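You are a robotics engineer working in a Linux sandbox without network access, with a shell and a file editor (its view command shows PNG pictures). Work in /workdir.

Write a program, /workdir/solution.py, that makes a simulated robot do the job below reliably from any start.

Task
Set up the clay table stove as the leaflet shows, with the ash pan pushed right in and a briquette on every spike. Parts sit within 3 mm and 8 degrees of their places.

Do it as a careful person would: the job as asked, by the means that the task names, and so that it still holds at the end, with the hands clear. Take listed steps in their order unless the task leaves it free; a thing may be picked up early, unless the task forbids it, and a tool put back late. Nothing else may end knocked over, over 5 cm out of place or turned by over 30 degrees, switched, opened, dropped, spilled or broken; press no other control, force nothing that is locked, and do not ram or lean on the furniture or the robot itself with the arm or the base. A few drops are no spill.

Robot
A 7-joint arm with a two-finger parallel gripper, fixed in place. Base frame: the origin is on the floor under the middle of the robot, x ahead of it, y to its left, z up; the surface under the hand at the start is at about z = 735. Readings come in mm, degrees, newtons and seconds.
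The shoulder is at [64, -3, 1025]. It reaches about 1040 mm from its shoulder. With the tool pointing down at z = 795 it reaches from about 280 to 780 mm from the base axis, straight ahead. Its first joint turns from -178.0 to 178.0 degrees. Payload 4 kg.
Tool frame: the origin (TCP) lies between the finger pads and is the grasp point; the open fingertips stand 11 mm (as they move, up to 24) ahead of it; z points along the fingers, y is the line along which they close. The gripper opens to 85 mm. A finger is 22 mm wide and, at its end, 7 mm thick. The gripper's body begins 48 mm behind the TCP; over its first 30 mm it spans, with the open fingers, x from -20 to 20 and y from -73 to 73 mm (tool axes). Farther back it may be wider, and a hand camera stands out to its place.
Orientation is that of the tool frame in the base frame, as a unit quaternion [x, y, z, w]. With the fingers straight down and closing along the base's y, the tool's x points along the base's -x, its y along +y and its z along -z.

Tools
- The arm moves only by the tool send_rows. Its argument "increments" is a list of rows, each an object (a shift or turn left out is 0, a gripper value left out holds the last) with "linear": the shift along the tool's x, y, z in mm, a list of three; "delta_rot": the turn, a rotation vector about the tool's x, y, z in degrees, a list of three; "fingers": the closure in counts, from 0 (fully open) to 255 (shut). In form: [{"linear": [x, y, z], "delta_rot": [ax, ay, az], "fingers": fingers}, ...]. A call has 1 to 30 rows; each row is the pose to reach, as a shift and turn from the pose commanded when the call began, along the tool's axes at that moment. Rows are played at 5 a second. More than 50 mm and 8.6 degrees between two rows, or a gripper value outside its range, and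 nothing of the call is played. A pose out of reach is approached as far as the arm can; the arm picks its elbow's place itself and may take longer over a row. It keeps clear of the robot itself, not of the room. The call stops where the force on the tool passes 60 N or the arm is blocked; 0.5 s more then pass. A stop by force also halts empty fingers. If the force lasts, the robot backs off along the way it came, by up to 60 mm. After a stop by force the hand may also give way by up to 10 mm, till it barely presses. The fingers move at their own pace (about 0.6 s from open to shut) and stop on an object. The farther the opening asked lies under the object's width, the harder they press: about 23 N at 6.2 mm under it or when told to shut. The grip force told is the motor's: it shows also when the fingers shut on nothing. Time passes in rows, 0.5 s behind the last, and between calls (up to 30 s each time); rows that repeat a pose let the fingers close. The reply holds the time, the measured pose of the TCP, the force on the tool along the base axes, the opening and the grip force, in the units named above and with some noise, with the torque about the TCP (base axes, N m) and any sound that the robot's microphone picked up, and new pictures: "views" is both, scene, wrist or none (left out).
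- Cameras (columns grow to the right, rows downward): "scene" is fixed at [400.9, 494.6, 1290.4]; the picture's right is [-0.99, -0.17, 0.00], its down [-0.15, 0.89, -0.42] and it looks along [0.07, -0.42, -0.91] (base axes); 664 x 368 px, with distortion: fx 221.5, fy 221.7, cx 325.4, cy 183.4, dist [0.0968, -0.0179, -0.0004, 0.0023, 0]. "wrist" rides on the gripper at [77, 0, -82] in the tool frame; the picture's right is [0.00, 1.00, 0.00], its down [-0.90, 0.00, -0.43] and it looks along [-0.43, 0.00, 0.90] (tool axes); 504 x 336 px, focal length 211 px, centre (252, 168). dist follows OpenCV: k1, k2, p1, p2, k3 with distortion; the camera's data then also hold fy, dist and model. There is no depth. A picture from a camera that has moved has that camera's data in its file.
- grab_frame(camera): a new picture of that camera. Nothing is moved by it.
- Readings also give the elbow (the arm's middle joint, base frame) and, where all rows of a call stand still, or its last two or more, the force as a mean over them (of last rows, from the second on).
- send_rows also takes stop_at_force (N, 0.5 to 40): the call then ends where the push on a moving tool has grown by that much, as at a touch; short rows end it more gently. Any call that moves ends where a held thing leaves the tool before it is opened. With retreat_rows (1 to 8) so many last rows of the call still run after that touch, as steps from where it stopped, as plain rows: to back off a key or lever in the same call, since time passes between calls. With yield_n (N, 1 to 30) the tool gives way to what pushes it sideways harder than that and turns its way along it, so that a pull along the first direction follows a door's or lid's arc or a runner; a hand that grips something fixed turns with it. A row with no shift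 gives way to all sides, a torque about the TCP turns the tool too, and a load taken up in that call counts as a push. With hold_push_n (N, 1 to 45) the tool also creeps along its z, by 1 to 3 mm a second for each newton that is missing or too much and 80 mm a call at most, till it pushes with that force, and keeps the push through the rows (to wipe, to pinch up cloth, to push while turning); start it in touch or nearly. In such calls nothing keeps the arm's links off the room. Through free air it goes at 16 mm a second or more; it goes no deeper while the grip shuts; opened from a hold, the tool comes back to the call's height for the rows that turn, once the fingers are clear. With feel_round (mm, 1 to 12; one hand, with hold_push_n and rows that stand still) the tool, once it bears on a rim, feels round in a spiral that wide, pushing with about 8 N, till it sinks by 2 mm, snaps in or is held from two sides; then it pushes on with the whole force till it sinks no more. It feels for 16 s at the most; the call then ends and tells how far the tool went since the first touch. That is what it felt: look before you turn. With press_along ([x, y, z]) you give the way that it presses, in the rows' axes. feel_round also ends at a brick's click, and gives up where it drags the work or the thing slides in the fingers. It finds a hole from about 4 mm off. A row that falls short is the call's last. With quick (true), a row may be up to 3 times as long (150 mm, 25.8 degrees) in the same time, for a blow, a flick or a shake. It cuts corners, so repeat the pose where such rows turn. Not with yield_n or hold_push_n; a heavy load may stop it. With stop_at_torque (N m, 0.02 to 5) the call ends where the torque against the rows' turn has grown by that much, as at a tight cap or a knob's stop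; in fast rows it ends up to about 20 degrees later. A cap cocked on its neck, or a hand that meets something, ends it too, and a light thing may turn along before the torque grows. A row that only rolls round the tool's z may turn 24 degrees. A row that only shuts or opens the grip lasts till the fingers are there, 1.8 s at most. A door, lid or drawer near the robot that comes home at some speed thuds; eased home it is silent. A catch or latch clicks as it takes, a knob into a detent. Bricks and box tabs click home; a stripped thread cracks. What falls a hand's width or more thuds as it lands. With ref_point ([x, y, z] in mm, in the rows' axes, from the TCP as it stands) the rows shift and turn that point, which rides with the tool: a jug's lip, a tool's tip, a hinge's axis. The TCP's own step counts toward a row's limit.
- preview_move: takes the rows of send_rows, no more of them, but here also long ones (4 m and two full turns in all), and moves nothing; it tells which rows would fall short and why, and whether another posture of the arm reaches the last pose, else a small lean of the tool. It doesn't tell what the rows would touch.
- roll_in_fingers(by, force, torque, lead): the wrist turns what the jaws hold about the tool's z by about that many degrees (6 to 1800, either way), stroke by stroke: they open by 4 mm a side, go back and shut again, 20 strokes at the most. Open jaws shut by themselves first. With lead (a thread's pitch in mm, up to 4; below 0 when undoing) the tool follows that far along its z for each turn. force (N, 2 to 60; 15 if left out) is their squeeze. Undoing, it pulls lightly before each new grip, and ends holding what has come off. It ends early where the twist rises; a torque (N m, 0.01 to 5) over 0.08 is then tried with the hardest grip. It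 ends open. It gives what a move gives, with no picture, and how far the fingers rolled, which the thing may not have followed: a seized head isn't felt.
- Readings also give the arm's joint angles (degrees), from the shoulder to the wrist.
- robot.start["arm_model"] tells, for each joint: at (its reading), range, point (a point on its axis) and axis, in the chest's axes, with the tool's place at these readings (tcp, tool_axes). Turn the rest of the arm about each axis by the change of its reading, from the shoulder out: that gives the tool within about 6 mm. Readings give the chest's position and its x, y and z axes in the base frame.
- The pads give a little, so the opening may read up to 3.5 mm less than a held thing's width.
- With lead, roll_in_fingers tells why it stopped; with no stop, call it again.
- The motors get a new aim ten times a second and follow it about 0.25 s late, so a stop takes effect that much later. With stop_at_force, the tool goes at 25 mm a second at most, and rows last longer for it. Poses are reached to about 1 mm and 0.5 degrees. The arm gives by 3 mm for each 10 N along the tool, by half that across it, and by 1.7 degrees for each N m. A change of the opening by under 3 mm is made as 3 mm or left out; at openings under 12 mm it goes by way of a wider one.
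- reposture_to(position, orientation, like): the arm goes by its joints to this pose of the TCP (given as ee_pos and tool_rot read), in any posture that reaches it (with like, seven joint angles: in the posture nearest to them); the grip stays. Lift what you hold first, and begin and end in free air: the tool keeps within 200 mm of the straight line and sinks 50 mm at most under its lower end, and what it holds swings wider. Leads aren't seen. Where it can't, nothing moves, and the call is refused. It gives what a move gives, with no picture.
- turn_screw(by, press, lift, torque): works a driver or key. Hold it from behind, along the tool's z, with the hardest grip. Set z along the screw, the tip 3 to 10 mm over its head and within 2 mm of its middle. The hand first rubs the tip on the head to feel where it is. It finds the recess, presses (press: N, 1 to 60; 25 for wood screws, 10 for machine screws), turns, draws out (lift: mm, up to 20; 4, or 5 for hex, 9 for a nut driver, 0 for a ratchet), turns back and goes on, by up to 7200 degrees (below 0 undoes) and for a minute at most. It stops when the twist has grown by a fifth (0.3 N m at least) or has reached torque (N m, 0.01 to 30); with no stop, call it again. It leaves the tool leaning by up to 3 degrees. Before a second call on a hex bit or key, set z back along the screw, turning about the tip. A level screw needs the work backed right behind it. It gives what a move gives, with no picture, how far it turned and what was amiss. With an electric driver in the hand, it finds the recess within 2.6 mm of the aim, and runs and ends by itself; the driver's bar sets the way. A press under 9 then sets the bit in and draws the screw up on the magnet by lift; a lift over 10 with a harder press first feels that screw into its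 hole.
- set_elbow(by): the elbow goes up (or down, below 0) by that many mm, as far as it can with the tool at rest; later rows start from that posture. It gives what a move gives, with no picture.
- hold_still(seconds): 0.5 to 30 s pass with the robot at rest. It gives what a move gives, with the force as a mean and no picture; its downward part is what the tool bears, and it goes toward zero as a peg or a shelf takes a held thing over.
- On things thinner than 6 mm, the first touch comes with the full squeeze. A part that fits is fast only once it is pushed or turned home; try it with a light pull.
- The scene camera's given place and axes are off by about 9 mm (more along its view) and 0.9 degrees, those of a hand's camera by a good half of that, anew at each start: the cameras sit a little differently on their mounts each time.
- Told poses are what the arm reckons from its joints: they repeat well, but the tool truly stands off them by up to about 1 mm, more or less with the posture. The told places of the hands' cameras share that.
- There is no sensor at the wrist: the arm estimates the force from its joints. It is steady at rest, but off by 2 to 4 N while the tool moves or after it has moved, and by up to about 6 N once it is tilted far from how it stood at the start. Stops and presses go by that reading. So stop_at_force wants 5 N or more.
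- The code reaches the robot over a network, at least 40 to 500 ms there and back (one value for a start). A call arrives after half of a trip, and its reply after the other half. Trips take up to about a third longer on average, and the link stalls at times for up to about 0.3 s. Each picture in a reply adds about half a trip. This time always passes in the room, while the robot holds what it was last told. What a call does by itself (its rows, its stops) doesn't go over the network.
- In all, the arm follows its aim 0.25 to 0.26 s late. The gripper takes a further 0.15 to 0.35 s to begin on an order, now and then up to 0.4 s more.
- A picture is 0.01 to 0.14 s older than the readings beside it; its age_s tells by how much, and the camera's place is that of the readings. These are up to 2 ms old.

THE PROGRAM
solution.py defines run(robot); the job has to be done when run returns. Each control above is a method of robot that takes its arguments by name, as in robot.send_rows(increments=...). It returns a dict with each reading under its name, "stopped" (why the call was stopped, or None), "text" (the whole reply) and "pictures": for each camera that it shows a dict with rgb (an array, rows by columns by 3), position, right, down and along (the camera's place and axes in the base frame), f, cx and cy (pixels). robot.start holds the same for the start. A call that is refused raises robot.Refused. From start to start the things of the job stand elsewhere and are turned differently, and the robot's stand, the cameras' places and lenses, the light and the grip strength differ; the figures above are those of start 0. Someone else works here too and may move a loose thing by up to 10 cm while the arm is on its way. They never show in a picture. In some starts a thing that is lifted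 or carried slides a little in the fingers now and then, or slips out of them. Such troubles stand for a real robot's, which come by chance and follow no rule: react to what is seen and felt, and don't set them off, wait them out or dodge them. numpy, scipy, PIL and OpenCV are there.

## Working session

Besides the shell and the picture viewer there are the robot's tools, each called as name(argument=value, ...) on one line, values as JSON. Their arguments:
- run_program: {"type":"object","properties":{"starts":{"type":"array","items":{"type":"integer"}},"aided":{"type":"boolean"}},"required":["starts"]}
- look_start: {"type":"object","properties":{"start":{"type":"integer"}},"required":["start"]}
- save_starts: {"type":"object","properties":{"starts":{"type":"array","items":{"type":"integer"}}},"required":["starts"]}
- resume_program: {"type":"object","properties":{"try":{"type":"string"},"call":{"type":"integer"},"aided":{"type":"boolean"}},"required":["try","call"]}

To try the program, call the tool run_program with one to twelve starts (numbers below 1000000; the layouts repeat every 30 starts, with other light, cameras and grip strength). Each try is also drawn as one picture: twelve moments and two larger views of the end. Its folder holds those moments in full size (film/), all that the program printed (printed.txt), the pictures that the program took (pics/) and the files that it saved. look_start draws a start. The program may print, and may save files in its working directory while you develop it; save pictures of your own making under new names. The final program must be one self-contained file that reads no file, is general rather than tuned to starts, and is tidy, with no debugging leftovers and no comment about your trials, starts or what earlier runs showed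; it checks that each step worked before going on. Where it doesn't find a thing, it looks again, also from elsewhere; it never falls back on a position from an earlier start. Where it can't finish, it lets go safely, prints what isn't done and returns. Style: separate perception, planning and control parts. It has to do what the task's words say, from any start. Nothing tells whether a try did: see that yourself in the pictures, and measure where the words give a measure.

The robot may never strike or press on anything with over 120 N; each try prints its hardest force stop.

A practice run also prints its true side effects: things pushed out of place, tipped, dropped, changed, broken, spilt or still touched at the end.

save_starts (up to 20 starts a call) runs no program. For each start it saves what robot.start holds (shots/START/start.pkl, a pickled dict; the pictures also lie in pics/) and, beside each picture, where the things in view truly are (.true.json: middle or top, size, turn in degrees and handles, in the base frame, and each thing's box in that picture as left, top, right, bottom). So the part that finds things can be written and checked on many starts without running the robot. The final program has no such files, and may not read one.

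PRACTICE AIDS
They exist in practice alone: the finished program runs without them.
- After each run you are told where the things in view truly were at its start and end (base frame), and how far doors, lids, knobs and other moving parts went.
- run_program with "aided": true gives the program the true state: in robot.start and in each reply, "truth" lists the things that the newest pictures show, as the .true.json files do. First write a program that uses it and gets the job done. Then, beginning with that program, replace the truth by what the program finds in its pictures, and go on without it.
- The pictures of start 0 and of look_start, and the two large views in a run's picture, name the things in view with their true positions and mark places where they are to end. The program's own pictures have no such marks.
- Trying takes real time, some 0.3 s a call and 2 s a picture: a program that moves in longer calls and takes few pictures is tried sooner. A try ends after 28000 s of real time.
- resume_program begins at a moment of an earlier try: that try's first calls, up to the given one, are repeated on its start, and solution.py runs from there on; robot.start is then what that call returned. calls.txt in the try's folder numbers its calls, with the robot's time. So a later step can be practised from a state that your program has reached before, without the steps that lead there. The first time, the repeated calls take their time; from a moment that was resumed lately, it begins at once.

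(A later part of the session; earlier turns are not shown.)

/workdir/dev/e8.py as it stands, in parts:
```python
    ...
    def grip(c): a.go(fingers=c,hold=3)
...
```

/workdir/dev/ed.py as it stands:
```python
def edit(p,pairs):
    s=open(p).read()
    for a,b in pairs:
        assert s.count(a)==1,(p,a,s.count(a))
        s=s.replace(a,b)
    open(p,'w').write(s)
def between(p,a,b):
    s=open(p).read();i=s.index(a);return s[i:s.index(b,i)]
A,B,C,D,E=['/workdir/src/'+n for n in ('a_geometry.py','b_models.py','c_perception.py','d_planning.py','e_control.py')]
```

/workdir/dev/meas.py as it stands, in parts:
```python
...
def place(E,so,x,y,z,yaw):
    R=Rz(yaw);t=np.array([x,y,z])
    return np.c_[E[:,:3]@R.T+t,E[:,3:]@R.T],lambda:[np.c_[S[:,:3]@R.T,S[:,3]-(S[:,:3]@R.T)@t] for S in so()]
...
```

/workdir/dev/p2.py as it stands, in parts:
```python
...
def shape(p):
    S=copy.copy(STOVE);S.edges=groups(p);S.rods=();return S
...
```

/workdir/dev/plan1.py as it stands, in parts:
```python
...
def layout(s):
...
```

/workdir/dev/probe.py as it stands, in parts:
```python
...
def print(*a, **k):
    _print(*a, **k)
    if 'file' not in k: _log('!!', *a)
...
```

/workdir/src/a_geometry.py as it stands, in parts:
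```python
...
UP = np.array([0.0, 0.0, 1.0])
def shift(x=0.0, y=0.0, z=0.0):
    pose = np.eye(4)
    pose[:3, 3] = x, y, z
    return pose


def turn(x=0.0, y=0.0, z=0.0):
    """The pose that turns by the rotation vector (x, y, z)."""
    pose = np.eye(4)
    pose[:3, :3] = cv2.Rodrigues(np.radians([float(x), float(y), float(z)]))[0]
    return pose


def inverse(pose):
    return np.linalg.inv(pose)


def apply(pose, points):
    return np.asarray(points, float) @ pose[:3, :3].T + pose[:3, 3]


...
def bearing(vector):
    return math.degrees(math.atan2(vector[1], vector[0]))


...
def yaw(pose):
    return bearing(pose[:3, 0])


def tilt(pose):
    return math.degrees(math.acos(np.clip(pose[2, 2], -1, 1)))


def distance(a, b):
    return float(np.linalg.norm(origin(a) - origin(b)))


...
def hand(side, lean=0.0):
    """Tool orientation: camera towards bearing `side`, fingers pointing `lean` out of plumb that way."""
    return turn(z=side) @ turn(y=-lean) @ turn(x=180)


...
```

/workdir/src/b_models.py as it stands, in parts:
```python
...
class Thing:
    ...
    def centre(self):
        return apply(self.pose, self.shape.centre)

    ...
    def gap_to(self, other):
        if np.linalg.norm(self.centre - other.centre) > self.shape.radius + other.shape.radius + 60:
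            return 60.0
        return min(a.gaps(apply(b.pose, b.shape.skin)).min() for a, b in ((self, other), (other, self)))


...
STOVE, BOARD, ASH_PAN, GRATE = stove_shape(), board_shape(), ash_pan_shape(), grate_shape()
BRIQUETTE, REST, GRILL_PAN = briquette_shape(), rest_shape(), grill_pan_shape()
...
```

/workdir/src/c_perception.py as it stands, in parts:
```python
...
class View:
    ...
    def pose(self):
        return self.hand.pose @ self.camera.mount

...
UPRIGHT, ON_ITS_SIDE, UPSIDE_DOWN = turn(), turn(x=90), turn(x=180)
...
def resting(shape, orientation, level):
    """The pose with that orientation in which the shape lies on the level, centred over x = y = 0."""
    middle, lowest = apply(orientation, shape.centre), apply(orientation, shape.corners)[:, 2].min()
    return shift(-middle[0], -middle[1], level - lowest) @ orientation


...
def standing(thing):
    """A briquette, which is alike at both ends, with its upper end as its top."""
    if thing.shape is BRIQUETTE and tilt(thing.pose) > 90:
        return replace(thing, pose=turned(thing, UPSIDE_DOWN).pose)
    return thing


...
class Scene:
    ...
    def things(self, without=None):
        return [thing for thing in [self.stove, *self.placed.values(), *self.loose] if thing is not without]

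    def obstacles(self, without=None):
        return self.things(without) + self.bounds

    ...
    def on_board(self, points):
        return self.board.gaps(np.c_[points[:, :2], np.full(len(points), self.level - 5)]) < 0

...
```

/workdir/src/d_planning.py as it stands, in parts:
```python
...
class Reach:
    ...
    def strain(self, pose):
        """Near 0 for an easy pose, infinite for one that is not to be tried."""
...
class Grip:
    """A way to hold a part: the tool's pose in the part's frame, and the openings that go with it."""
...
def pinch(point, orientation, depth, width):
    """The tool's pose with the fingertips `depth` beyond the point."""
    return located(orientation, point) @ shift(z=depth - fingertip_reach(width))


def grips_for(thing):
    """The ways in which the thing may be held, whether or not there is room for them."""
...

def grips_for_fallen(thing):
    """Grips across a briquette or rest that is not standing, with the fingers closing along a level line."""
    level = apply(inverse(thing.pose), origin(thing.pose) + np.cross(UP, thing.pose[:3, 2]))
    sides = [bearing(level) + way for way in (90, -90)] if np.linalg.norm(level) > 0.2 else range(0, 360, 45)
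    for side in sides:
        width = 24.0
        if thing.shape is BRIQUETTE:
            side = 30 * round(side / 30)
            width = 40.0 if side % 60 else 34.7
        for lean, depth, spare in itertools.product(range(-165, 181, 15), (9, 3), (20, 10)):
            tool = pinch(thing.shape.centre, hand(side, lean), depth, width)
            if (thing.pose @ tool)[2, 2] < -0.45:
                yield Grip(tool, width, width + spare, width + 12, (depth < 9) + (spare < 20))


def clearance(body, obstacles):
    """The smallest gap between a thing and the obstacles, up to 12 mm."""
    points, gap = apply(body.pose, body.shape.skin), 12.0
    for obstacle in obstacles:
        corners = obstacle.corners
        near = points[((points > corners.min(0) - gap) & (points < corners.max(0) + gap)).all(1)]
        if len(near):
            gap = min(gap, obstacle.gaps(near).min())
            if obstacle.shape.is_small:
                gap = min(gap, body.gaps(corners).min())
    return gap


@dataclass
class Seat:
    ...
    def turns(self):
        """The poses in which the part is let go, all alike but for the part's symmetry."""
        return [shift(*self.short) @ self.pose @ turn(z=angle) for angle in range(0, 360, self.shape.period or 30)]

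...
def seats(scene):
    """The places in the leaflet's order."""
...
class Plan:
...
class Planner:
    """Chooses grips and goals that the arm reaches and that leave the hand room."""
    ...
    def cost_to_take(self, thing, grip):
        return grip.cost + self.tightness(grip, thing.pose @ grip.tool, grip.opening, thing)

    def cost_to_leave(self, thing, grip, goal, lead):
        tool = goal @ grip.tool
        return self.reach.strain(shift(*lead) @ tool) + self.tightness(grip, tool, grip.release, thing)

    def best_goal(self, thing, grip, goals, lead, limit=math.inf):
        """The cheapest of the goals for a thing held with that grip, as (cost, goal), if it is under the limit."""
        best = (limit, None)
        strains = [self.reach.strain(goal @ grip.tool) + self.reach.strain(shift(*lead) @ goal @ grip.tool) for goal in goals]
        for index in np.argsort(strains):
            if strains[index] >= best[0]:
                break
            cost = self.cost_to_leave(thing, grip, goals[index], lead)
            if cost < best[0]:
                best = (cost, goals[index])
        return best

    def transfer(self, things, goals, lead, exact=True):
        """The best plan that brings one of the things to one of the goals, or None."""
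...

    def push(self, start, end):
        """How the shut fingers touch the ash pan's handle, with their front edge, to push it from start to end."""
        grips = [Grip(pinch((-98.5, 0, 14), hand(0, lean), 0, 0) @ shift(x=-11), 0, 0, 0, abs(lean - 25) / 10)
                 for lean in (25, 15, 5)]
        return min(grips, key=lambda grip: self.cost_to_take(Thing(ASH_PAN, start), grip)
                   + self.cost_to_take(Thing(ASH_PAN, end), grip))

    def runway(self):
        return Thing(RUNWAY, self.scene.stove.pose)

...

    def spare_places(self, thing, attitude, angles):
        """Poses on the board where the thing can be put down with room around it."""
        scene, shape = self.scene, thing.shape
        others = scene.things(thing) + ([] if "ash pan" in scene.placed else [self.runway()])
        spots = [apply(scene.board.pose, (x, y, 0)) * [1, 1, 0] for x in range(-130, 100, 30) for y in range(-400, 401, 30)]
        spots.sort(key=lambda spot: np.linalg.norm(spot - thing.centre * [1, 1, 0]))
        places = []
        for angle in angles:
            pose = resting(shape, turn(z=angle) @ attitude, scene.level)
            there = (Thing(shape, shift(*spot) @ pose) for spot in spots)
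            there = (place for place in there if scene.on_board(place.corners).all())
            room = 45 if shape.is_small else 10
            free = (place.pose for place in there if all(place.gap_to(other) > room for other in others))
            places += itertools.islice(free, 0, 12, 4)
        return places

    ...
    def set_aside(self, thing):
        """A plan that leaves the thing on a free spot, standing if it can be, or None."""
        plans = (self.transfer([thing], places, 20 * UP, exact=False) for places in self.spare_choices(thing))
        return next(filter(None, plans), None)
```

```bash
cd /workdir; grep -h DROPPED runs/022_*/log.txt | awk '{printf "%s ", $0} END {print ""}' | sed 's/\[[^]]*\] DROPPED//g'; for s in 43 45; do echo == $s; awk '/plan \(.pan rest/{f=1} f' runs/022_start$s/log.txt | grep -v "^      [gba]\|straightened\|drift\|errors\|found (v" | cut -c1-215 | head -62; done
```

```text
 ash pan 1 4  grate 0 4  briquette 2 4  pan rest 1 4  pan rest 1 4  pan rest 2 4  grill pan 0 5  ash pan 0 4  grate 0 4  briquette 2 4  pan rest 3 4  pan rest 3 4  pan rest 2 5  ash pan 0 4  grate 3 4  briquette 2 4  pan rest 2 4  pan rest 1 5  pan rest 1 5  grill pan 4 5  ash pan 3 4  grate 1 4  briquette 3 4  pan rest 0 5  pan rest 2 5  pan rest 2 4 
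== 43
[ 804.6 c333] plan ('pan rest', array([457.7, 271.6, 758.5]), 0.0, (array([  0.2, -11.9,   0. ]), 29.999310711047034), 30.014766107146215, 46)
[ 809.4 c335] follow v79 False pan rest [457.7 271.6 758.5] tilt 0.3 yaw 0.0 sup 0.42/56  ERR [-0.3 -0.4  0.5] tt 0
[ 809.4 c335] !! pan rest 1: things are not where they were around the pan rest
      pan rest [405.2 430.9 748.7] tilt 0.4 yaw -0.0 sup 0.77/143 
      pan rest [537.  340.2 758.5] tilt 0.1 yaw 0.0 sup 0.73/117 
      pan rest [458.  271.9 758.4] tilt 0.0 yaw -0.0 sup 0.71/225
[ 883.0 c358] settle v88 pan rest [458.  271.9 758.4] tilt 0.0 yaw -0.0 sup 0.71/225 => pan rest [457.7 271.4 758.3] tilt 0.0 yaw 0.0 sup 0.67/123 ERR [-0.3 -0.6  0.3] tt 0
[ 883.0 c358] plan ('pan rest', array([457.7, 271.4, 758.3]), 0.0, (array([  0., -12.,   0.]), 29.999608078464295), 30.014766107146215, 46)
[ 890.0 c360] follow v89 True pan rest [457.5 271.4 758.3] tilt 0.0 yaw -0.0 sup 0.54/56  ERR [-0.5 -0.6  0.3] tt 0
[ 901.8 c368]   reply None [454.9, 269.3, 912.2] [2.6, 0.1, -3.3] 36.6 heard: thud
[ 906.1 c369] DROPPED pan rest 3 4
[ 906.1 c369] !! pan rest 1: injected drop
      pan rest [536.6 339.7 758.5] tilt 0.1 yaw 0.0 sup 0.74/115 
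      pan rest [404.6 430.4 748.6] tilt 0.5 yaw -0.0 sup 0.72/143 
      pan rest [457.  270.9 758.4] tilt 0.0 yaw -0.0 sup 0.73/221
[ 977.6 c392] settle v98 pan rest [457.  270.9 758.4] tilt 0.0 yaw -0.0 sup 0.73/221 => pan rest [457.4 270.9 758.3] tilt 0.0 yaw 0.0 sup 0.69/122 ERR [-0.6 -0.1  0.3] tt 0
[ 977.6 c392] plan ('pan rest', array([457.4, 270.9, 758.3]), 0.0, (array([  0., -12.,   0.]), 29.999412309128378), 30.014766107146215, 46)
[ 984.5 c394] follow v99 False pan rest [457.4 270.9 758.3] tilt 0.0 yaw 0.0 sup 0.44/56  ERR [-0.6 -0.1  0.3] tt 0
[ 984.5 c394] !! pan rest 1: things are not where they were around the pan rest
      pan rest [404.6 430.4 748.5] tilt 0.5 yaw 0.0 sup 0.77/141 
      pan rest [536.6 339.7 758.5] tilt 0.2 yaw 0.0 sup 0.73/115 
      pan rest [457.3 270.8 758.3] tilt 0.0 yaw -0.0 sup 0.73/225
[1056.6 c417] settle v108 pan rest [457.3 270.8 758.3] tilt 0.0 yaw -0.0 sup 0.73/225 => pan rest [457.4 270.9 758.2] tilt 0.0 yaw 0.0 sup 0.68/125 ERR [-0.6 -0.1  0.2] tt 0
[1056.6 c417] plan ('pan rest', array([457.4, 270.9, 758.2]), 0.0, (array([  0., -12.,   0.]), 30.003512153270545), 30.014766107146215, 46)
[1063.6 c419] follow v109 False pan rest [457.4 270.9 758.2] tilt 0.0 yaw 0.0 sup 0.43/56  ERR [-0.6 -0.1  0.2] tt 0
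[1063.6 c419] !! pan rest 1: things are not where they were around the pan rest
      pan rest [404.6 430.2 748.6] tilt 0.6 yaw 0.1 sup 0.75/143 
      pan rest [536.7 339.7 758.6] tilt 0.2 yaw 0.0 sup 0.74/115 
      pan rest [457.3 270.9 758.4] tilt 0.0 yaw -0.0 sup 0.74/219
[1135.7 c442] settle v118 pan rest [457.3 270.9 758.4] tilt 0.0 yaw -0.0 sup 0.74/219 => pan rest [457.3 270.9 758.4] tilt 0.0 yaw 0.0 sup 0.64/122 ERR [-0.7 -0.1  0.4] tt 0
[1135.7 c442] plan ('pan rest', array([457.3, 270.9, 758.4]), 0.0, (array([  0., -12.,   0.]), 30.00006400663478), 30.014766107146215, 46)
[1142.6 c444] follow v119 False pan rest [457.3 270.9 758.4] tilt 0.0 yaw 0.0 sup 0.46/56  ERR [-0.7 -0.1  0.4] tt 0
[1142.6 c444] !! pan rest 1: things are not where they were around the pan rest
      pan rest [404.7 430.4 748.6] tilt 0.7 yaw 0.0 sup 0.77/143 
      pan rest [536.5 339.5 758.6] tilt 0.2 yaw 0.0 sup 0.75/115 
      pan rest [456.9 270.7 758.4] tilt 0.0 yaw 0.0 sup 0.73/225
[1214.5 c467] settle v128 pan rest [456.9 270.7 758.4] tilt 0.0 yaw 0.0 sup 0.73/225 => pan rest [457.2 270.7 758.3] tilt 0.0 yaw 0.0 sup 0.66/127 ERR [-0.8 -0.3  0.3] tt 0
[1214.5 c467] plan ('pan rest', array([457.2, 270.7, 758.3]), 0.0, (array([  0., -12.,   0.]), 30.000014901257696), 30.014766107146215, 46)
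[1221.4 c469] follow v129 True pan rest [457.4 270.5 758.3] tilt 0.0 yaw 0.0 sup 0.50/56  ERR [-0.6 -0.5  0.3] tt 0
[1233.3 c477]   reply None [454.3, 269.1, 911.6] [0.5, -0.7, 0.2] 35.9 heard: thud
[1237.3 c478] DROPPED pan rest 3 4
[1237.3 c478] !! pan rest 1: injected drop
      pan rest [404.4 430.3 748.5] tilt 0.8 yaw 0.1 sup 0.78/140 
      pan rest [536.3 339.7 758.6] tilt 0.2 yaw 0.0 sup 0.74/115 
      pan rest [488.2 214.4 757.1] tilt 90.0 yaw -2.0 sup 0.67/159
[1310.2 c503] settle v138 pan rest [488.2 214.4 757.1] tilt 90.0 yaw -2.0 sup 0.67/159 => pan rest [488.5 214.5 757. ] tilt 90.0 yaw -3.4 sup 0.63/121 ERR [-0.5 -0.5  0. ] tt 89
[1310.2 c503] plan ('pan rest', array([404.4, 430.3, 748.5]), 0.3, (array([  0.7, -11.6,   0. ]), 0.059697314513348414), 30.014766107146215, 46)
[1319.7 c506] follow v139 True pan rest [405.  430.3 748.5] tilt 0.8 yaw 0.5 sup 0.60/55  ERR [ 0.  -0.7  0.5] tt 0
[1332.6 c512] DROPPED pan rest 2 5
[1332.6 c512] !! pan rest 1: injected drop
      pan rest [536.9 339.6 758.6] tilt 0.3 yaw 0.0 sup 0.76/115 
      pan rest [488.5 215.3 757.2] tilt 90.0 yaw -2.0 sup 0.74/156 
      pan rest [404.1 432.6 748.4] tilt 0.0 yaw -0.0 sup 0.74/139
[1407.3 c537] settle v148 pan rest [488.5 215.3 757.2] tilt 90.0 yaw -2.0 sup 0.74/156 => pan rest [488.5 215.  757.1] tilt 90.0 yaw -2.2 sup 0.67/117 ERR [-0.5 -0.   0.1] tt 89
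[1423.4 c543] settle v151 pan rest [404.1 432.6 748.4] tilt 0.0 yaw -0.0 sup 0.74/139 => pan rest [404.2 432.7 748.3] tilt 0.0 yaw 0.0 sup 0.70/146 ERR [ 0.2 -0.3  0.3] tt 0
[1423.4 c543] plan ('pan rest', array([404.2, 432.7, 748.3]), 0.3, (array([  0., -12.,   0.]), 0.0017772813998278732), 30.014766107146215, 46)
[1428.0 c545] follow v152 True pan rest [404.1 432.4 748.3] tilt 0.0 yaw -0.0 sup 0.60/55  ERR [ 0.1 -0.6  0.3] tt 0
[1442.3 c551] in hand v153 pan rest sup 0.72/39 slide [ 0.2  0.1 -0.3] [-0.1 -0.  -0. ] w 24.1  ERR [ 0.1 -0.2  0.7] tt 0
[1446.0 c554] in hand v154 pan rest sup 0.79/38 slide [ 0.2  0.  -0.3] [-0.  0. -0.] w 24.1  ERR [ 0.2 -0.4  0.7] tt 0
[1454.0 c559] let go pan rest [707.8 243.7 858.6] [-0.7, 0.4, 2.6] [17.6, 51.9, -4.4, 57.7, 1.6, 58.8, 9.2]
[1460.7 c563] seated v155 pan rest [707.5 243.1 858.3] tilt 0.0 yaw 0.0 sup 0.64/56 moved [ 0.1 -0.3  0. ]  ERR [-0.5 -0.9  0.3] tt 0
[1460.7 c563] plan ('pan rest', array([536.9, 339.6, 758.6]), np.float64(0.6), (array([  0.2, -11.8,   0. ]), -30.01635875168345), 30.01476610714619, 46)
== 45
[ 685.7 c304] plan ('pan rest', array([384.9, 580.9, 747.5]), 0.8, (array([  0.2, -22.1,   0. ]), 59.959062389186755), 30.12631492501412, 46)
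[ 692.4 c306] follow v70 True pan rest [384.8 581.5 747.5] tilt 0.3 yaw 0.3 sup 0.73/55  ERR [-0.2  0.5 -0.5] tt 0
[ 705.2 c312] DROPPED pan rest 0 5
[ 705.2 c312] !! pan rest 1: injected drop
      pan rest [457.7 422.1 756.9] tilt 0.3 yaw 0.0 sup 0.78/167 
      pan rest [492.7 486.4 757.4] tilt 0.5 yaw 0.0 sup 0.77/146 
      pan rest [384.4 580.6 747.5] tilt 0.0 yaw 0.0 sup 0.76/112
[ 763.6 c333] settle v79 pan rest [384.4 580.6 747.5] tilt 0.0 yaw 0.0 sup 0.76/112 => pan rest [384.1 580.3 747.4] tilt 0.0 yaw 0.0 sup 0.71/146 ERR [ 0.1  0.3 -0.6] tt 0
[ 763.6 c333] plan ('pan rest', array([384.1, 580.3, 747.4]), 0.8, (array([  0., -22.,   0.]), 60.00658881890095), 30.12631492501412, 46)
[ 771.6 c335] follow v80 True pan rest [384.1 580.5 747.4] tilt 0.0 yaw 0.0 sup 0.74/54  ERR [ 0.1  0.5 -0.6] tt 0
[ 783.2 c343]   reply None [380.5, 575.4, 910.0] [0.4, 1.2, -2.6] 36.0 heard: thud
[ 787.2 c344] DROPPED pan rest 2 5
[ 787.2 c344] !! pan rest 1: injected drop
      pan rest [457.9 422.1 756.8] tilt 0.4 yaw 0.0 sup 0.79/167 
      pan rest [492.9 486.3 757.3] tilt 0.6 yaw -0.0 sup 0.78/146
      pan rest [492.9 486.3 757.3] tilt 0.6 yaw -0.0 sup 0.77/240 
      pan rest [458.  422.1 756.7] tilt 0.4 yaw -0.0 sup 0.75/257
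      pan rest [492.9 486.2 757.3] tilt 0.6 yaw -0.1 sup 0.75/379 
      pan rest [458.1 422.  756.8] tilt 0.5 yaw -0.0 sup 0.75/311 
      pan rest [375.7 661.9 746.3] tilt 90.0 yaw 162.7 sup 0.70/252
[ 923.0 c389] settle v98 pan rest [375.7 661.9 746.3] tilt 90.0 yaw 162.7 sup 0.70/252 => pan rest [375.3 661.6 746.2] tilt 90.0 yaw 162.2 sup 0.72/169 ERR [ 0.3  0.6 -0.8] tt 90
[ 923.0 c389] plan ('pan rest', array([492.9, 486.2, 757.3]), 0.9, (array([  0.6, -21.8,   0. ]), 59.80953540758962), 30.12631492501412, 46)
[ 927.8 c391] follow v99 True pan rest [492.9 486.5 757.3] tilt 0.6 yaw 0.1 sup 0.79/55  ERR [-0.1  0.5 -0.7] tt 0
[ 935.8 c396]   reply None [489.9, 481.8, 910.4] [0.1, -0.8, -3.0] 36.4 heard: thud
[ 939.8 c397] DROPPED pan rest 2 4
[ 939.8 c397] !! pan rest 1: injected drop
      pan rest [457.8 422.  756.8] tilt 0.5 yaw -0.0 sup 0.76/167 
      pan rest [510.7 535.3 757.5] tilt 0.0 yaw 0.0 sup 0.79/111 
      pan rest [375.6 662.  746.3] tilt 90.0 yaw 163.1 sup 0.69/111
[ 995.4 c418] settle v108 pan rest [510.7 535.3 757.5] tilt 0.0 yaw 0.0 sup 0.79/111 => pan rest [510.  535.2 760.2] tilt 175.1 yaw 89.8 sup 0.76/159 ERR [-1.   0.2  2.2] tt 180
[1015.4 c426] settle v111 pan rest [375.6 662.  746.3] tilt 90.0 yaw 163.1 sup 0.69/111 => pan rest [375.3 662.  746.3] tilt 90.0 yaw 162.9 sup 0.71/169 ERR [ 0.3  1.  -0.7] tt 90
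[1015.4 c426] plan ('pan rest', array([457.8, 422. , 756.8]), 1.1, (array([  0.5, -11.8,   0. ]), 59.91725340383768), 30.118676897032557, 46)
[1020.7 c428] follow v112 True pan rest [457.7 422.3 756.8] tilt 0.5 yaw -0.3 sup 0.67/55  ERR [-0.3  0.3 -1.2] tt 0
[1036.0 c437] in hand v113 pan rest sup 0.78/40 slide [ 0.3  0.  -0.7] [-0.   0.2 -0. ] w 23.7  ERR [-0.1  0.6 -0.8] tt 1
[1039.3 c440] in hand v114 pan rest sup 0.85/40 slide [ 0.5  0.1 -0.7] [0.  0.1 0. ] w 23.7  ERR [0.3 0.2 0.6] tt 0
[1043.6 c442] let go pan rest [707.7 394.2 858.6] [-1.2, -0.2, 2.9] [32.4, 63.9, 4.0, 31.5, -3.4, 72.8, -0.4]
[1049.4 c446] seated v115 pan rest [707.7 393.9 857.6] tilt 0.1 yaw 0.1 sup 0.84/56 moved [ 0.1 -0.2  0.1]  ERR [-0.3 -0.1 -0.4] tt 0
[1049.4 c446] plan None
[1049.4 c446] plan None
[1049.4 c446] plan None
[1049.4 c446] !! pan rest 2: there is no way to take the pan rest
      pan rest [510.5 535.1 757.5] tilt 0.0 yaw 0.0 sup 0.80/110 
      pan rest [375.6 661.8 746.3] tilt 90.0 yaw 161.6 sup 0.71/114
[1109.1 c467] settle v124 pan rest [510.5 535.1 757.5] tilt 0.0 yaw 0.0 sup 0.80/110 => pan rest [510.2 535.  757.6] tilt 180.0 yaw -0.0 sup 0.71/142 ERR [-0.8  0.  -0.4] tt 180
[1124.7 c473] settle v127 pan rest [375.6 661.8 746.3] tilt 90.0 yaw 161.6 sup 0.71/114 => pan rest [375.5 662.1 746.3] tilt 90.0 yaw 162.5 sup 0.72/169 ERR [ 0.5  1.1 -0.7] tt 90
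[1124.7 c473] plan None
[1124.7 c473] plan None
[1124.7 c473] plan None
[1124.7 c473] !! pan rest 2: there is no way to take the pan rest
      pan rest [511.  535.  757.5] tilt 179.9 yaw -0.0 sup 0.76/99 
      pan rest [376.1 662.  746.3] tilt 90.0 yaw 163.0 sup 0.73/112
[1191.1 c496] settle v136 pan rest [511.  535.  757.5] tilt 179.9 yaw -0.0 sup 0.76/99 => pan rest [510.8 534.6 757.5] tilt 179.9 yaw -0.0 sup 0.78/126 ERR [-0.2 -0.4 -0.5] tt 180
[1210.5 c504] settle v139 pan rest [376.1 662.  746.3] tilt 90.0 yaw 163.0 sup 0.73/112 => pan rest [375.4 661.9 746.3] tilt 90.0 yaw 162.1 sup 0.72/169 ERR [ 0.4  0.9 -0.7] tt 90
[1210.5 c504] plan None
[1210.5 c504] plan None
[1210.5 c504] plan None
[1210.5 c504] !! pan rest 2: there is no way to take the pan rest
      pan rest [510.5 534.4 757.5] tilt 179.9 yaw -0.0 sup 0.77/99 
      pan rest [375.2 661.7 746.3] tilt 90.0 yaw 161.9 sup 0.69/113
[1268.5 c525] settle v148 pan rest [510.5 534.4 757.5] tilt 179.9 yaw -0.0 sup 0.77/99 => pan rest [510.4 534.6 757.5] tilt 179.9 yaw -0.1 sup 0.75/125 ERR [-0.6 -0.4 -0.5] tt 180
[1288.2 c533] settle v151 pan rest [375.2 661.7 746.3] tilt 90.0 yaw 161.9 sup 0.69/113 => pan rest [375.1 662.2 746.3] tilt 90.0 yaw 161.8 sup 0.71/169 ERR [ 0.1  1.2 -0.7] tt 90
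[1288.2 c533] plan None
```

```bash
cd /workdir/dev && cat > mc.py <<'E'
from plan1 import *
def case(seed,kind):
    rng=np.random.default_rng(seed);sc,R=layout(int(rng.integers(30)));P=Planner(sc,R)
    S=BRIQUETTE if kind=='b' else REST
    for seat in seats(sc):
        if seat.shape is S: break
        c=[t for t in sc.loose if t.shape is seat.shape]
        if c: sc.loose.remove(c[0])
        sc.placed[seat.name]=Thing(seat.shape,seat.pose)
    c=[t for t in sc.loose if t.shape is S];t=c[rng.integers(len(c))];sc.loose.remove(t)
    while True:
        xy=t.centre[:2]+rng.normal(0,60 if S is REST else 35,2)
        lv=745 if sc.on_board(np.array([[*xy,0]]))[0] else 735
        n=Thing(S,shift(*xy)@resting(S,turn(z=rng.uniform(0,360))@(UPSIDE_DOWN if kind=='i' else ON_ITS_SIDE),lv))
        if all(n.gap_to(o)>-.5 for o in sc.obstacles()) and xy[0]>330: break
    sc.loose.append(n);return sc,P,n,seat
def solve(sc,P,t,seat,log):
    for k in range(5):
        if tilt(t.pose)<25 and P.transfer([t],seat.turns(),seat.lead): return True
        p=P.way_out([t]) if hasattr(P,'way_out') else P.set_aside(t)
        if not p: return False
        log.append(f'{p.thing.shape.name[:9]}>{tilt(p.goal):.0f}({p.cost:.0f})');p.thing.pose=standing(Thing(p.thing.shape,p.goal)).pose
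    return False
if __name__=='__main__':
  for kind in sys.argv[1]:
    bad=0;t0=time.time();st=collections.Counter()
    for seed in range(int(sys.argv[2])):
        sc,P,t,seat=case(seed,kind);log=[];c=t.centre.copy();ax=bearing(t.pose[:3,2]);o=min(sc.things(t),key=t.gap_to);g=t.gap_to(o)
        ok=solve(sc,P,t,seat,log);st[len(log) if ok else 'fail']+=1
        if not ok or len(log)>(2 if kind=='i' else 1): print(kind,seed,ok,c.round(),round(ax),o.shape.name,round(g),log,flush=True)
    print(kind,dict(st),round(time.time()-t0))
E
(timeout 550 python mc.py ri 30 > mc1.txt &  timeout 550 python mc.py b 50 > mc2.txt; wait); cat mc1.txt mc2.txt
```

```text
r 3 True [350. 467. 747.] 82 stove 60 ['pan rest>90(1)', 'pan rest>90(1)', 'pan rest>90(1)', 'pan rest>0(16)']
r 4 False [498. 422. 757.] -61 grill pan 45 ['pan rest>90(1)', 'pan rest>90(1)', 'pan rest>90(1)', 'pan rest>90(1)', 'pan rest>90(1)']
r 5 True [429. 407. 747.] 13 stove 60 ['pan rest>90(1)', 'pan rest>0(15)']
r 6 False [512. 278. 757.] 45 ash pan 14 []
r 7 False [476. 262. 757.] -9 pan rest 18 []
r 9 False [523. 173. 757.] -170 ash pan 2 ['pan rest>90(1)', 'pan rest>90(1)', 'pan rest>90(1)', 'pan rest>90(1)', 'pan rest>90(1)']
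r 11 False [490. 352. 757.] -65 pan rest 55 ['pan rest>90(1)', 'pan rest>90(1)', 'pan rest>90(1)', 'pan rest>90(1)', 'pan rest>90(1)']
r 12 False [514. 364. 757.] -52 grill pan 34 ['pan rest>90(1)', 'pan rest>90(1)', 'pan rest>90(1)', 'pan rest>90(1)', 'pan rest>90(1)']
r 14 False [449. 178. 747.] -140 stove 60 ['pan rest>90(2)', 'pan rest>90(1)', 'pan rest>90(1)', 'pan rest>90(1)', 'pan rest>90(1)']
r 16 True [472. 544. 757.] 35 grill pan 17 ['pan rest>90(1)', 'pan rest>0(18)']
r 17 False [528. 340. 757.] 43 ash pan 15 []
r 20 False [493. 463. 757.] 98 grill pan 24 ['pan rest>90(2)', 'pan rest>90(1)', 'pan rest>90(1)', 'pan rest>90(1)', 'pan rest>90(1)']
r 21 False [455. 174. 757.] 62 ash pan 21 ['pan rest>90(6)', 'pan rest>90(1)', 'pan rest>90(1)', 'pan rest>90(1)', 'pan rest>90(1)']
r 22 False [386. 250. 747.] 145 pan rest 35 ['pan rest>90(1)', 'pan rest>90(1)', 'pan rest>90(1)', 'pan rest>90(1)', 'pan rest>90(1)']
r 23 True [571. 369. 757.] -49 ash pan 22 ['pan rest>90(1)', 'pan rest>90(1)', 'pan rest>0(17)']
r 25 True [385. 549. 747.] 42 stove 60 ['pan rest>90(1)', 'pan rest>0(14)']
r 27 True [555. 430. 757.] 26 pan rest 4 ['pan rest>90(10)', 'pan rest>0(14)']
r 28 False [566. 258. 757.] -78 ash pan 20 ['pan rest>90(1)', 'pan rest>90(1)', 'pan rest>90(1)', 'pan rest>90(1)', 'pan rest>90(1)']
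r {1: 12, 4: 1, 'fail': 12, 2: 4, 3: 1} 60
i 1 False [527. 379. 758.] -108 grill pan 14 ['pan rest>90(30)', 'pan rest>90(1)', 'pan rest>90(1)', 'pan rest>90(1)', 'pan rest>90(1)']
i 2 False [444. 452. 748.] -57 stove 60 ['pan rest>90(10)', 'pan rest>90(1)', 'pan rest>90(1)', 'pan rest>90(1)', 'pan rest>90(1)']
i 3 False [350. 467. 748.] 82 stove 60 []
i 6 False [512. 278. 758.] 45 ash pan 15 []
i 7 False [476. 262. 758.] -9 pan rest 19 []
i 9 False [523. 173. 758.] -170 ash pan 5 []
i 10 False [414. 225. 748.] -36 ash pan 59 []
i 13 False [587. 245. 758.] 131 stove 14 ['pan rest>90(11)', 'pan rest>90(1)', 'pan rest>90(1)', 'pan rest>90(1)', 'pan rest>90(1)']
i 14 False [449. 178. 748.] -140 stove 60 []
i 15 False [532. 291. 758.] 169 ash pan 14 ['pan rest>90(17)', 'pan rest>90(1)', 'pan rest>90(1)', 'pan rest>90(1)', 'pan rest>90(1)']
i 16 False [472. 544. 758.] 35 grill pan 19 ['pan rest>90(28)', 'pan rest>90(1)', 'pan rest>90(1)', 'pan rest>90(1)', 'pan rest>90(1)']
i 17 False [528. 340. 758.] 43 ash pan 16 []
i 18 False [440. 318. 748.] -60 pan rest 39 ['pan rest>90(12)', 'pan rest>90(1)', 'pan rest>90(1)', 'pan rest>90(1)', 'pan rest>90(1)']
i 19 False [482. 330. 758.] -120 grill pan 21 []
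i 21 False [455. 174. 758.] 62 ash pan 19 ['pan rest>90(24)', 'pan rest>90(1)', 'pan rest>90(1)', 'pan rest>90(1)', 'pan rest>90(1)']
i 22 False [386. 250. 748.] 145 pan rest 51 []
i 24 False [529. 364. 758.] 92 ash pan 34 ['pan rest>90(19)', 'pan rest>90(1)', 'pan rest>90(1)', 'pan rest>90(1)', 'pan rest>90(1)']
i 27 False [555. 430. 758.] 26 pan rest 9 ['pan rest>90(26)', 'pan rest>90(1)', 'pan rest>90(1)', 'pan rest>90(1)', 'pan rest>90(1)']
i 29 False [388. 364. 748.] 5 grill pan 48 ['pan rest>90(22)', 'pan rest>90(1)', 'pan rest>90(1)', 'pan rest>90(1)', 'pan rest>90(1)']
i {2: 11, 'fail': 19} 237
b 1 False [ 714. -184.  762.] -108 briquette 44 ['briquette>90(8)', 'briquette>90(0)', 'briquette>90(0)', 'briquette>90(0)', 'briquette>90(0)']
b 2 False [ 627. -160.  762.] -57 briquette 2 ['briquette>90(1)', 'briquette>90(0)', 'briquette>90(0)', 'briquette>90(0)', 'briquette>90(0)']
b 7 False [ 690. -285.  762.] -9 briquette 37 ['briquette>90(0)', 'briquette>90(0)', 'briquette>90(0)', 'briquette>90(0)', 'briquette>90(0)']
b 8 False [ 548. -194.  762.] -166 briquette 7 ['briquette>90(9)', 'briquette>90(0)', 'briquette>90(0)', 'briquette>90(0)', 'briquette>90(0)']
b 10 False [ 513. -158.  762.] -36 briquette 3 []
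b 11 False [ 515. -214.  762.] -65 briquette 32 ['briquette>90(0)', 'briquette>90(0)', 'briquette>90(0)', 'briquette>90(0)', 'briquette>90(0)']
b 12 False [ 602. -238.  762.] 151 briquette 4 []
b 15 False [534. -94. 762.] 169 briquette 5 []
b 20 False [ 637. -197.  762.] 98 briquette 6 []
b 21 True [ 454. -185.  762.] -58 briquette 15 ['briquette>90(0)', 'briquette>0(9)']
b 22 True [ 573. -242.  762.] 145 briquette 4 ['briquette>90(0)', 'briquette>90(0)', 'briquette>180(10)']
b 26 False [ 695. -102.  762.] -27 briquette 15 ['briquette>90(5)', 'briquette>90(0)', 'briquette>90(0)', 'briquette>90(0)', 'briquette>90(0)']
b 27 True [547.   8. 762.] 26 briquette 11 ['briquette>90(12)', 'briquette>0(8)']
b 28 True [ 643. -139.  762.] -78 briquette 13 ['briquette>90(0)', 'briquette>0(9)']
b 29 True [ 477. -252.  762.] 5 briquette 20 ['briquette>90(1)', 'briquette>0(10)']
b 30 False [ 671. -230.  762.] 123 briquette 14 []
b 32 False [ 503. -234.  762.] 126 briquette 8 ['briquette>90(0)', 'briquette>90(0)', 'briquette>90(0)', 'briquette>90(0)', 'briquette>90(0)']
b 33 False [ 645. -225.  762.] 2 briquette 5 ['briquette>90(0)', 'briquette>90(0)', 'briquette>90(0)', 'briquette>90(0)', 'briquette>90(0)']
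b 36 True [ 585. -155.  762.] 55 briquette 14 ['briquette>90(4)', 'briquette>180(8)']
b 39 False [ 795. -290.  762.] 20 briquette 29 ['briquette>90(1)', 'briquette>90(0)', 'briquette>90(0)', 'briquette>90(0)', 'briquette>90(0)']
b 40 False [477.  29. 762.] -75 briquette 15 ['briquette>90(1)', 'briquette>90(0)', 'briquette>90(0)', 'briquette>90(0)', 'briquette>90(0)']
b 41 True [ 647. -131.  762.] -152 briquette 15 ['briquette>90(0)', 'briquette>0(8)']
b 45 False [ 723. -143.  762.] -158 briquette 8 ['briquette>90(0)', 'briquette>90(0)', 'briquette>90(0)', 'briquette>90(0)', 'briquette>90(0)']
b 48 False [ 762. -189.  762.] 160 briquette 14 ['briquette>90(0)', 'briquette>90(0)', 'briquette>90(0)', 'briquette>90(0)', 'briquette>90(0)']
b 49 False [719. -92. 762.] -171 briquette 20 ['briquette>90(0)', 'briquette>90(0)', 'briquette>90(0)', 'briquette>90(0)', 'briquette>90(0)']
b {1: 25, 'fail': 18, 2: 6, 3: 1} 58
```

```bash
cd /workdir/dev && python - <<'X'
from ed import *
edit(D,[(between(D,'def grips_for_fallen','def clearance'),'''def grips_for_fallen(thing):
    """Grips on a briquette or a pan rest that is not standing: across it, or by its ends."""
    sides = bearing(thing.pose[:3, 2]) + np.arange(0, 360, 90 if tilt(thing.pose) < 165 else 30)
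    rolls = (0, 20, -20) if thing.shape is REST else (0,)
    for side, roll, lean in itertools.product(sides, rolls, range(-30, 61, 10)):
        orientation = inverse(thing.pose) @ turn(z=side) @ turn(x=roll) @ hand(0, lean)
        if not 0.2 < abs(orientation[2, 1]) < 0.98:
            width = np.ptp(thing.shape.corners @ orientation[:3, 1])
            for depth, spare in itertools.product((9, 3), (20, 9)):
                yield Grip(pinch(thing.shape.centre, orientation, depth, width), width, width + spare, width + 12,
                           2 * (depth < 9) + (spare < 20) + abs(roll) / 10 + (lean - 10) ** 2 / 1000)


def ways_down(thing, grip, angles):
    """Orientations in which a held thing may be put down, each with its cost.

    It is tipped from upright by one of the angles about the line between the fingers; with no angles it stays as it
    lies. A small thing may be let go a little short of that, and rocks the rest of the way.
    """
    if not angles:
        return [(0.0, thing.pose)]
    closing = grip.tool[:3, 1]
    slacks = {BRIQUETTE: (0, 8, -8, 16, -16), REST: (0, 10, -10, 20, -20)}.get(thing.shape, (0,))
    return [((slack / 9) ** 2, turn(*(angle + slack) * closing))
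            for angle in angles for slack in slacks if abs(closing[2]) < 0.3]


'''),
(between(D,'    def best_goal','    def push('),'''    def best_goal(self, thing, grip, goals, lead, limit):
        """The cheapest of the goals for a thing held with that grip, as (cost, goal), if it is under the limit."""
        best = (limit, None)
        options = [(cost + self.reach.strain(goal @ grip.tool), cost, goal) for cost, goal in goals if cost < limit]
        for bound, cost, goal in sorted(options, key=lambda option: option[0]):
            if bound >= best[0]:
                break
            cost += self.cost_to_leave(thing, grip, goal, lead)
            if cost < best[0]:
                best = (cost, goal)
        return best

    def takings(self, things):
        """All ways to take one of the things, as plans without a goal, the cheapest first."""
        plans = [Plan(thing, grip, None, self.cost_to_take(thing, grip)) for thing in things for grip in grips_for(thing)]
        return sorted((plan for plan in plans if plan.cost < math.inf), key=lambda plan: plan.cost)

    def transfer(self, takings, goals, lead):
        """The best plan that goes on from one of the takings to a goal, or None. `goals` lists a taking's goals."""
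        best = Plan(None, None, None, math.inf)
        for taking in takings:
            if taking.cost >= best.cost:
                break
            cost, goal = self.best_goal(taking.thing, taking.grip, goals(taking), lead, best.cost - taking.cost)
            if goal is not None:
                best = replace(taking, goal=goal, cost=taking.cost + cost)
        return best if best.thing else None

    def fill(self, seat, parts):
        """The best plan that brings one of the parts to the seat, or None."""
        takings = self.takings([part for part in parts if tilt(part.pose) < 25])
        goals = [(0.0, goal) for goal in seat.turns()]
        return self.transfer([taking for taking in takings if not taking.grip.blind], lambda taking: goals, seat.lead)

'''),
(open(D).read()[open(D).read().index('    def spare_places'):],'''    def spare_spots(self, thing):
        """Some free spots on the board, each with the turns in which the thing fits there, roomy and near ones first."""
        scene = self.scene
        others = scene.things(thing) + ([] if "ash pan" in scene.placed else [self.runway()])
        spots = apply(scene.board.pose, [(x, y, 25) for x in range(-130, 100, 30) for y in range(-400, 401, 30)])
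        rooms = np.min([other.gaps(spots) for other in others], axis=0).clip(None, 150)
        radii = np.linalg.norm((spots - self.reach.shoulder)[:, :2], axis=1)
        merits = rooms - np.linalg.norm(spots - thing.centre, axis=1) / 15 - np.abs(radii - 560) / 4
        found = []
        for index in np.argsort(-merits):
            spot = shift(*spots[index, :2])
            if len(found) < 5 and rooms[index] > 45 and all(distance(spot, other) > 70 for other, _ in found):
                angles = (90, -90) if thing.shape is ASH_PAN else range(0, 360, 30)
                places = {angle: Thing(thing.shape, spot @ resting(thing.shape, turn(z=angle), scene.level))
                          for angle in angles}
                fitting = [angle for angle, place in places.items() if scene.on_board(place.corners).all()
                           and all(place.gap_to(other) > 10 for other in others)]
                found += [(spot, fitting)] if fitting else []
        return found

    def set_aside(self, thing):
        """A plan that leaves the thing on a free spot: standing if it can be, else nearer to that, else as it lies."""
        def goals(taking):
            return [(cost, spot @ resting(thing.shape, turn(z=angle) @ orientation, self.scene.level))
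                    for cost, orientation in ways_down(thing, taking.grip, tipped) for angle in angles]

        stages = [(0, 180) if thing.shape is BRIQUETTE else (0,)]
        stages += [(90, -90)] if tilt(thing.pose) > 165 else []
        stages += [()] if tilt(thing.pose) > 25 else []
        takings = self.takings([thing])
        for tipped, (spot, angles) in itertools.product(stages, self.spare_spots(thing) if takings else []):
            if plan := self.transfer(takings, goals, 20 * UP):
                return plan
        return None

    def way_out(self, parts):
        """A plan that sets one of the parts aside, or else a loose thing that is next to one, or None."""
        gaps = {thing: min(thing.gap_to(part) for part in parts) for thing in self.scene.loose if thing not in parts}
        neighbours = sorted((thing for thing in gaps if gaps[thing] < 60), key=gaps.get)
        return next(filter(None, map(self.set_aside, [*parts, *neighbours])), None)
'''),
])
X
sed -i 's/P.transfer(\[t\],seat.turns(),seat.lead)/P.fill(seat,[t])/; s/p.thing.pose=standing(Thing(p.thing.shape,p.goal)).pose/p.thing.pose=flat(p)/' mc.py && python - <<'X'
s=open('/workdir/dev/mc.py').read()
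s=s.replace("def solve(","""def flat(p):
    t=standing(Thing(p.thing.shape,p.goal));a=tilt(t.pose)
    o=turn(z=yaw(t.pose)) if a<45 else UPSIDE_DOWN if a>135 else turn(z=bearing(t.pose[:3,2])+90)@ON_ITS_SIDE
    return shift(*t.centre[:2])@resting(t.shape,o,745)
def solve(""")
open('/workdir/dev/mc.py','w').write(s)
X
(timeout 570 python mc.py ri 30 > mc1.txt &  timeout 570 python mc.py b 50 > mc2.txt; wait); cat mc1.txt mc2.txt
```

```text
r 6 True [512. 278. 757.] 45 ash pan 14 ['pan rest>90(3)', 'pan rest>10(9)']
r {1: 29, 2: 1} 35
i {2: 30} 289
b 10 True [ 513. -158.  762.] -36 briquette 3 ['briquette>0(0)', 'briquette>90(0)', 'briquette>8(6)']
b 12 True [ 602. -238.  762.] 151 briquette 4 ['briquette>90(1)', 'briquette>8(5)']
b 15 True [534. -94. 762.] 169 briquette 5 ['briquette>0(0)', 'briquette>90(1)', 'briquette>8(7)']
b 30 True [ 671. -230.  762.] 123 briquette 14 ['briquette>90(0)', 'briquette>172(6)']
b {1: 46, 3: 2, 2: 2} 59
```

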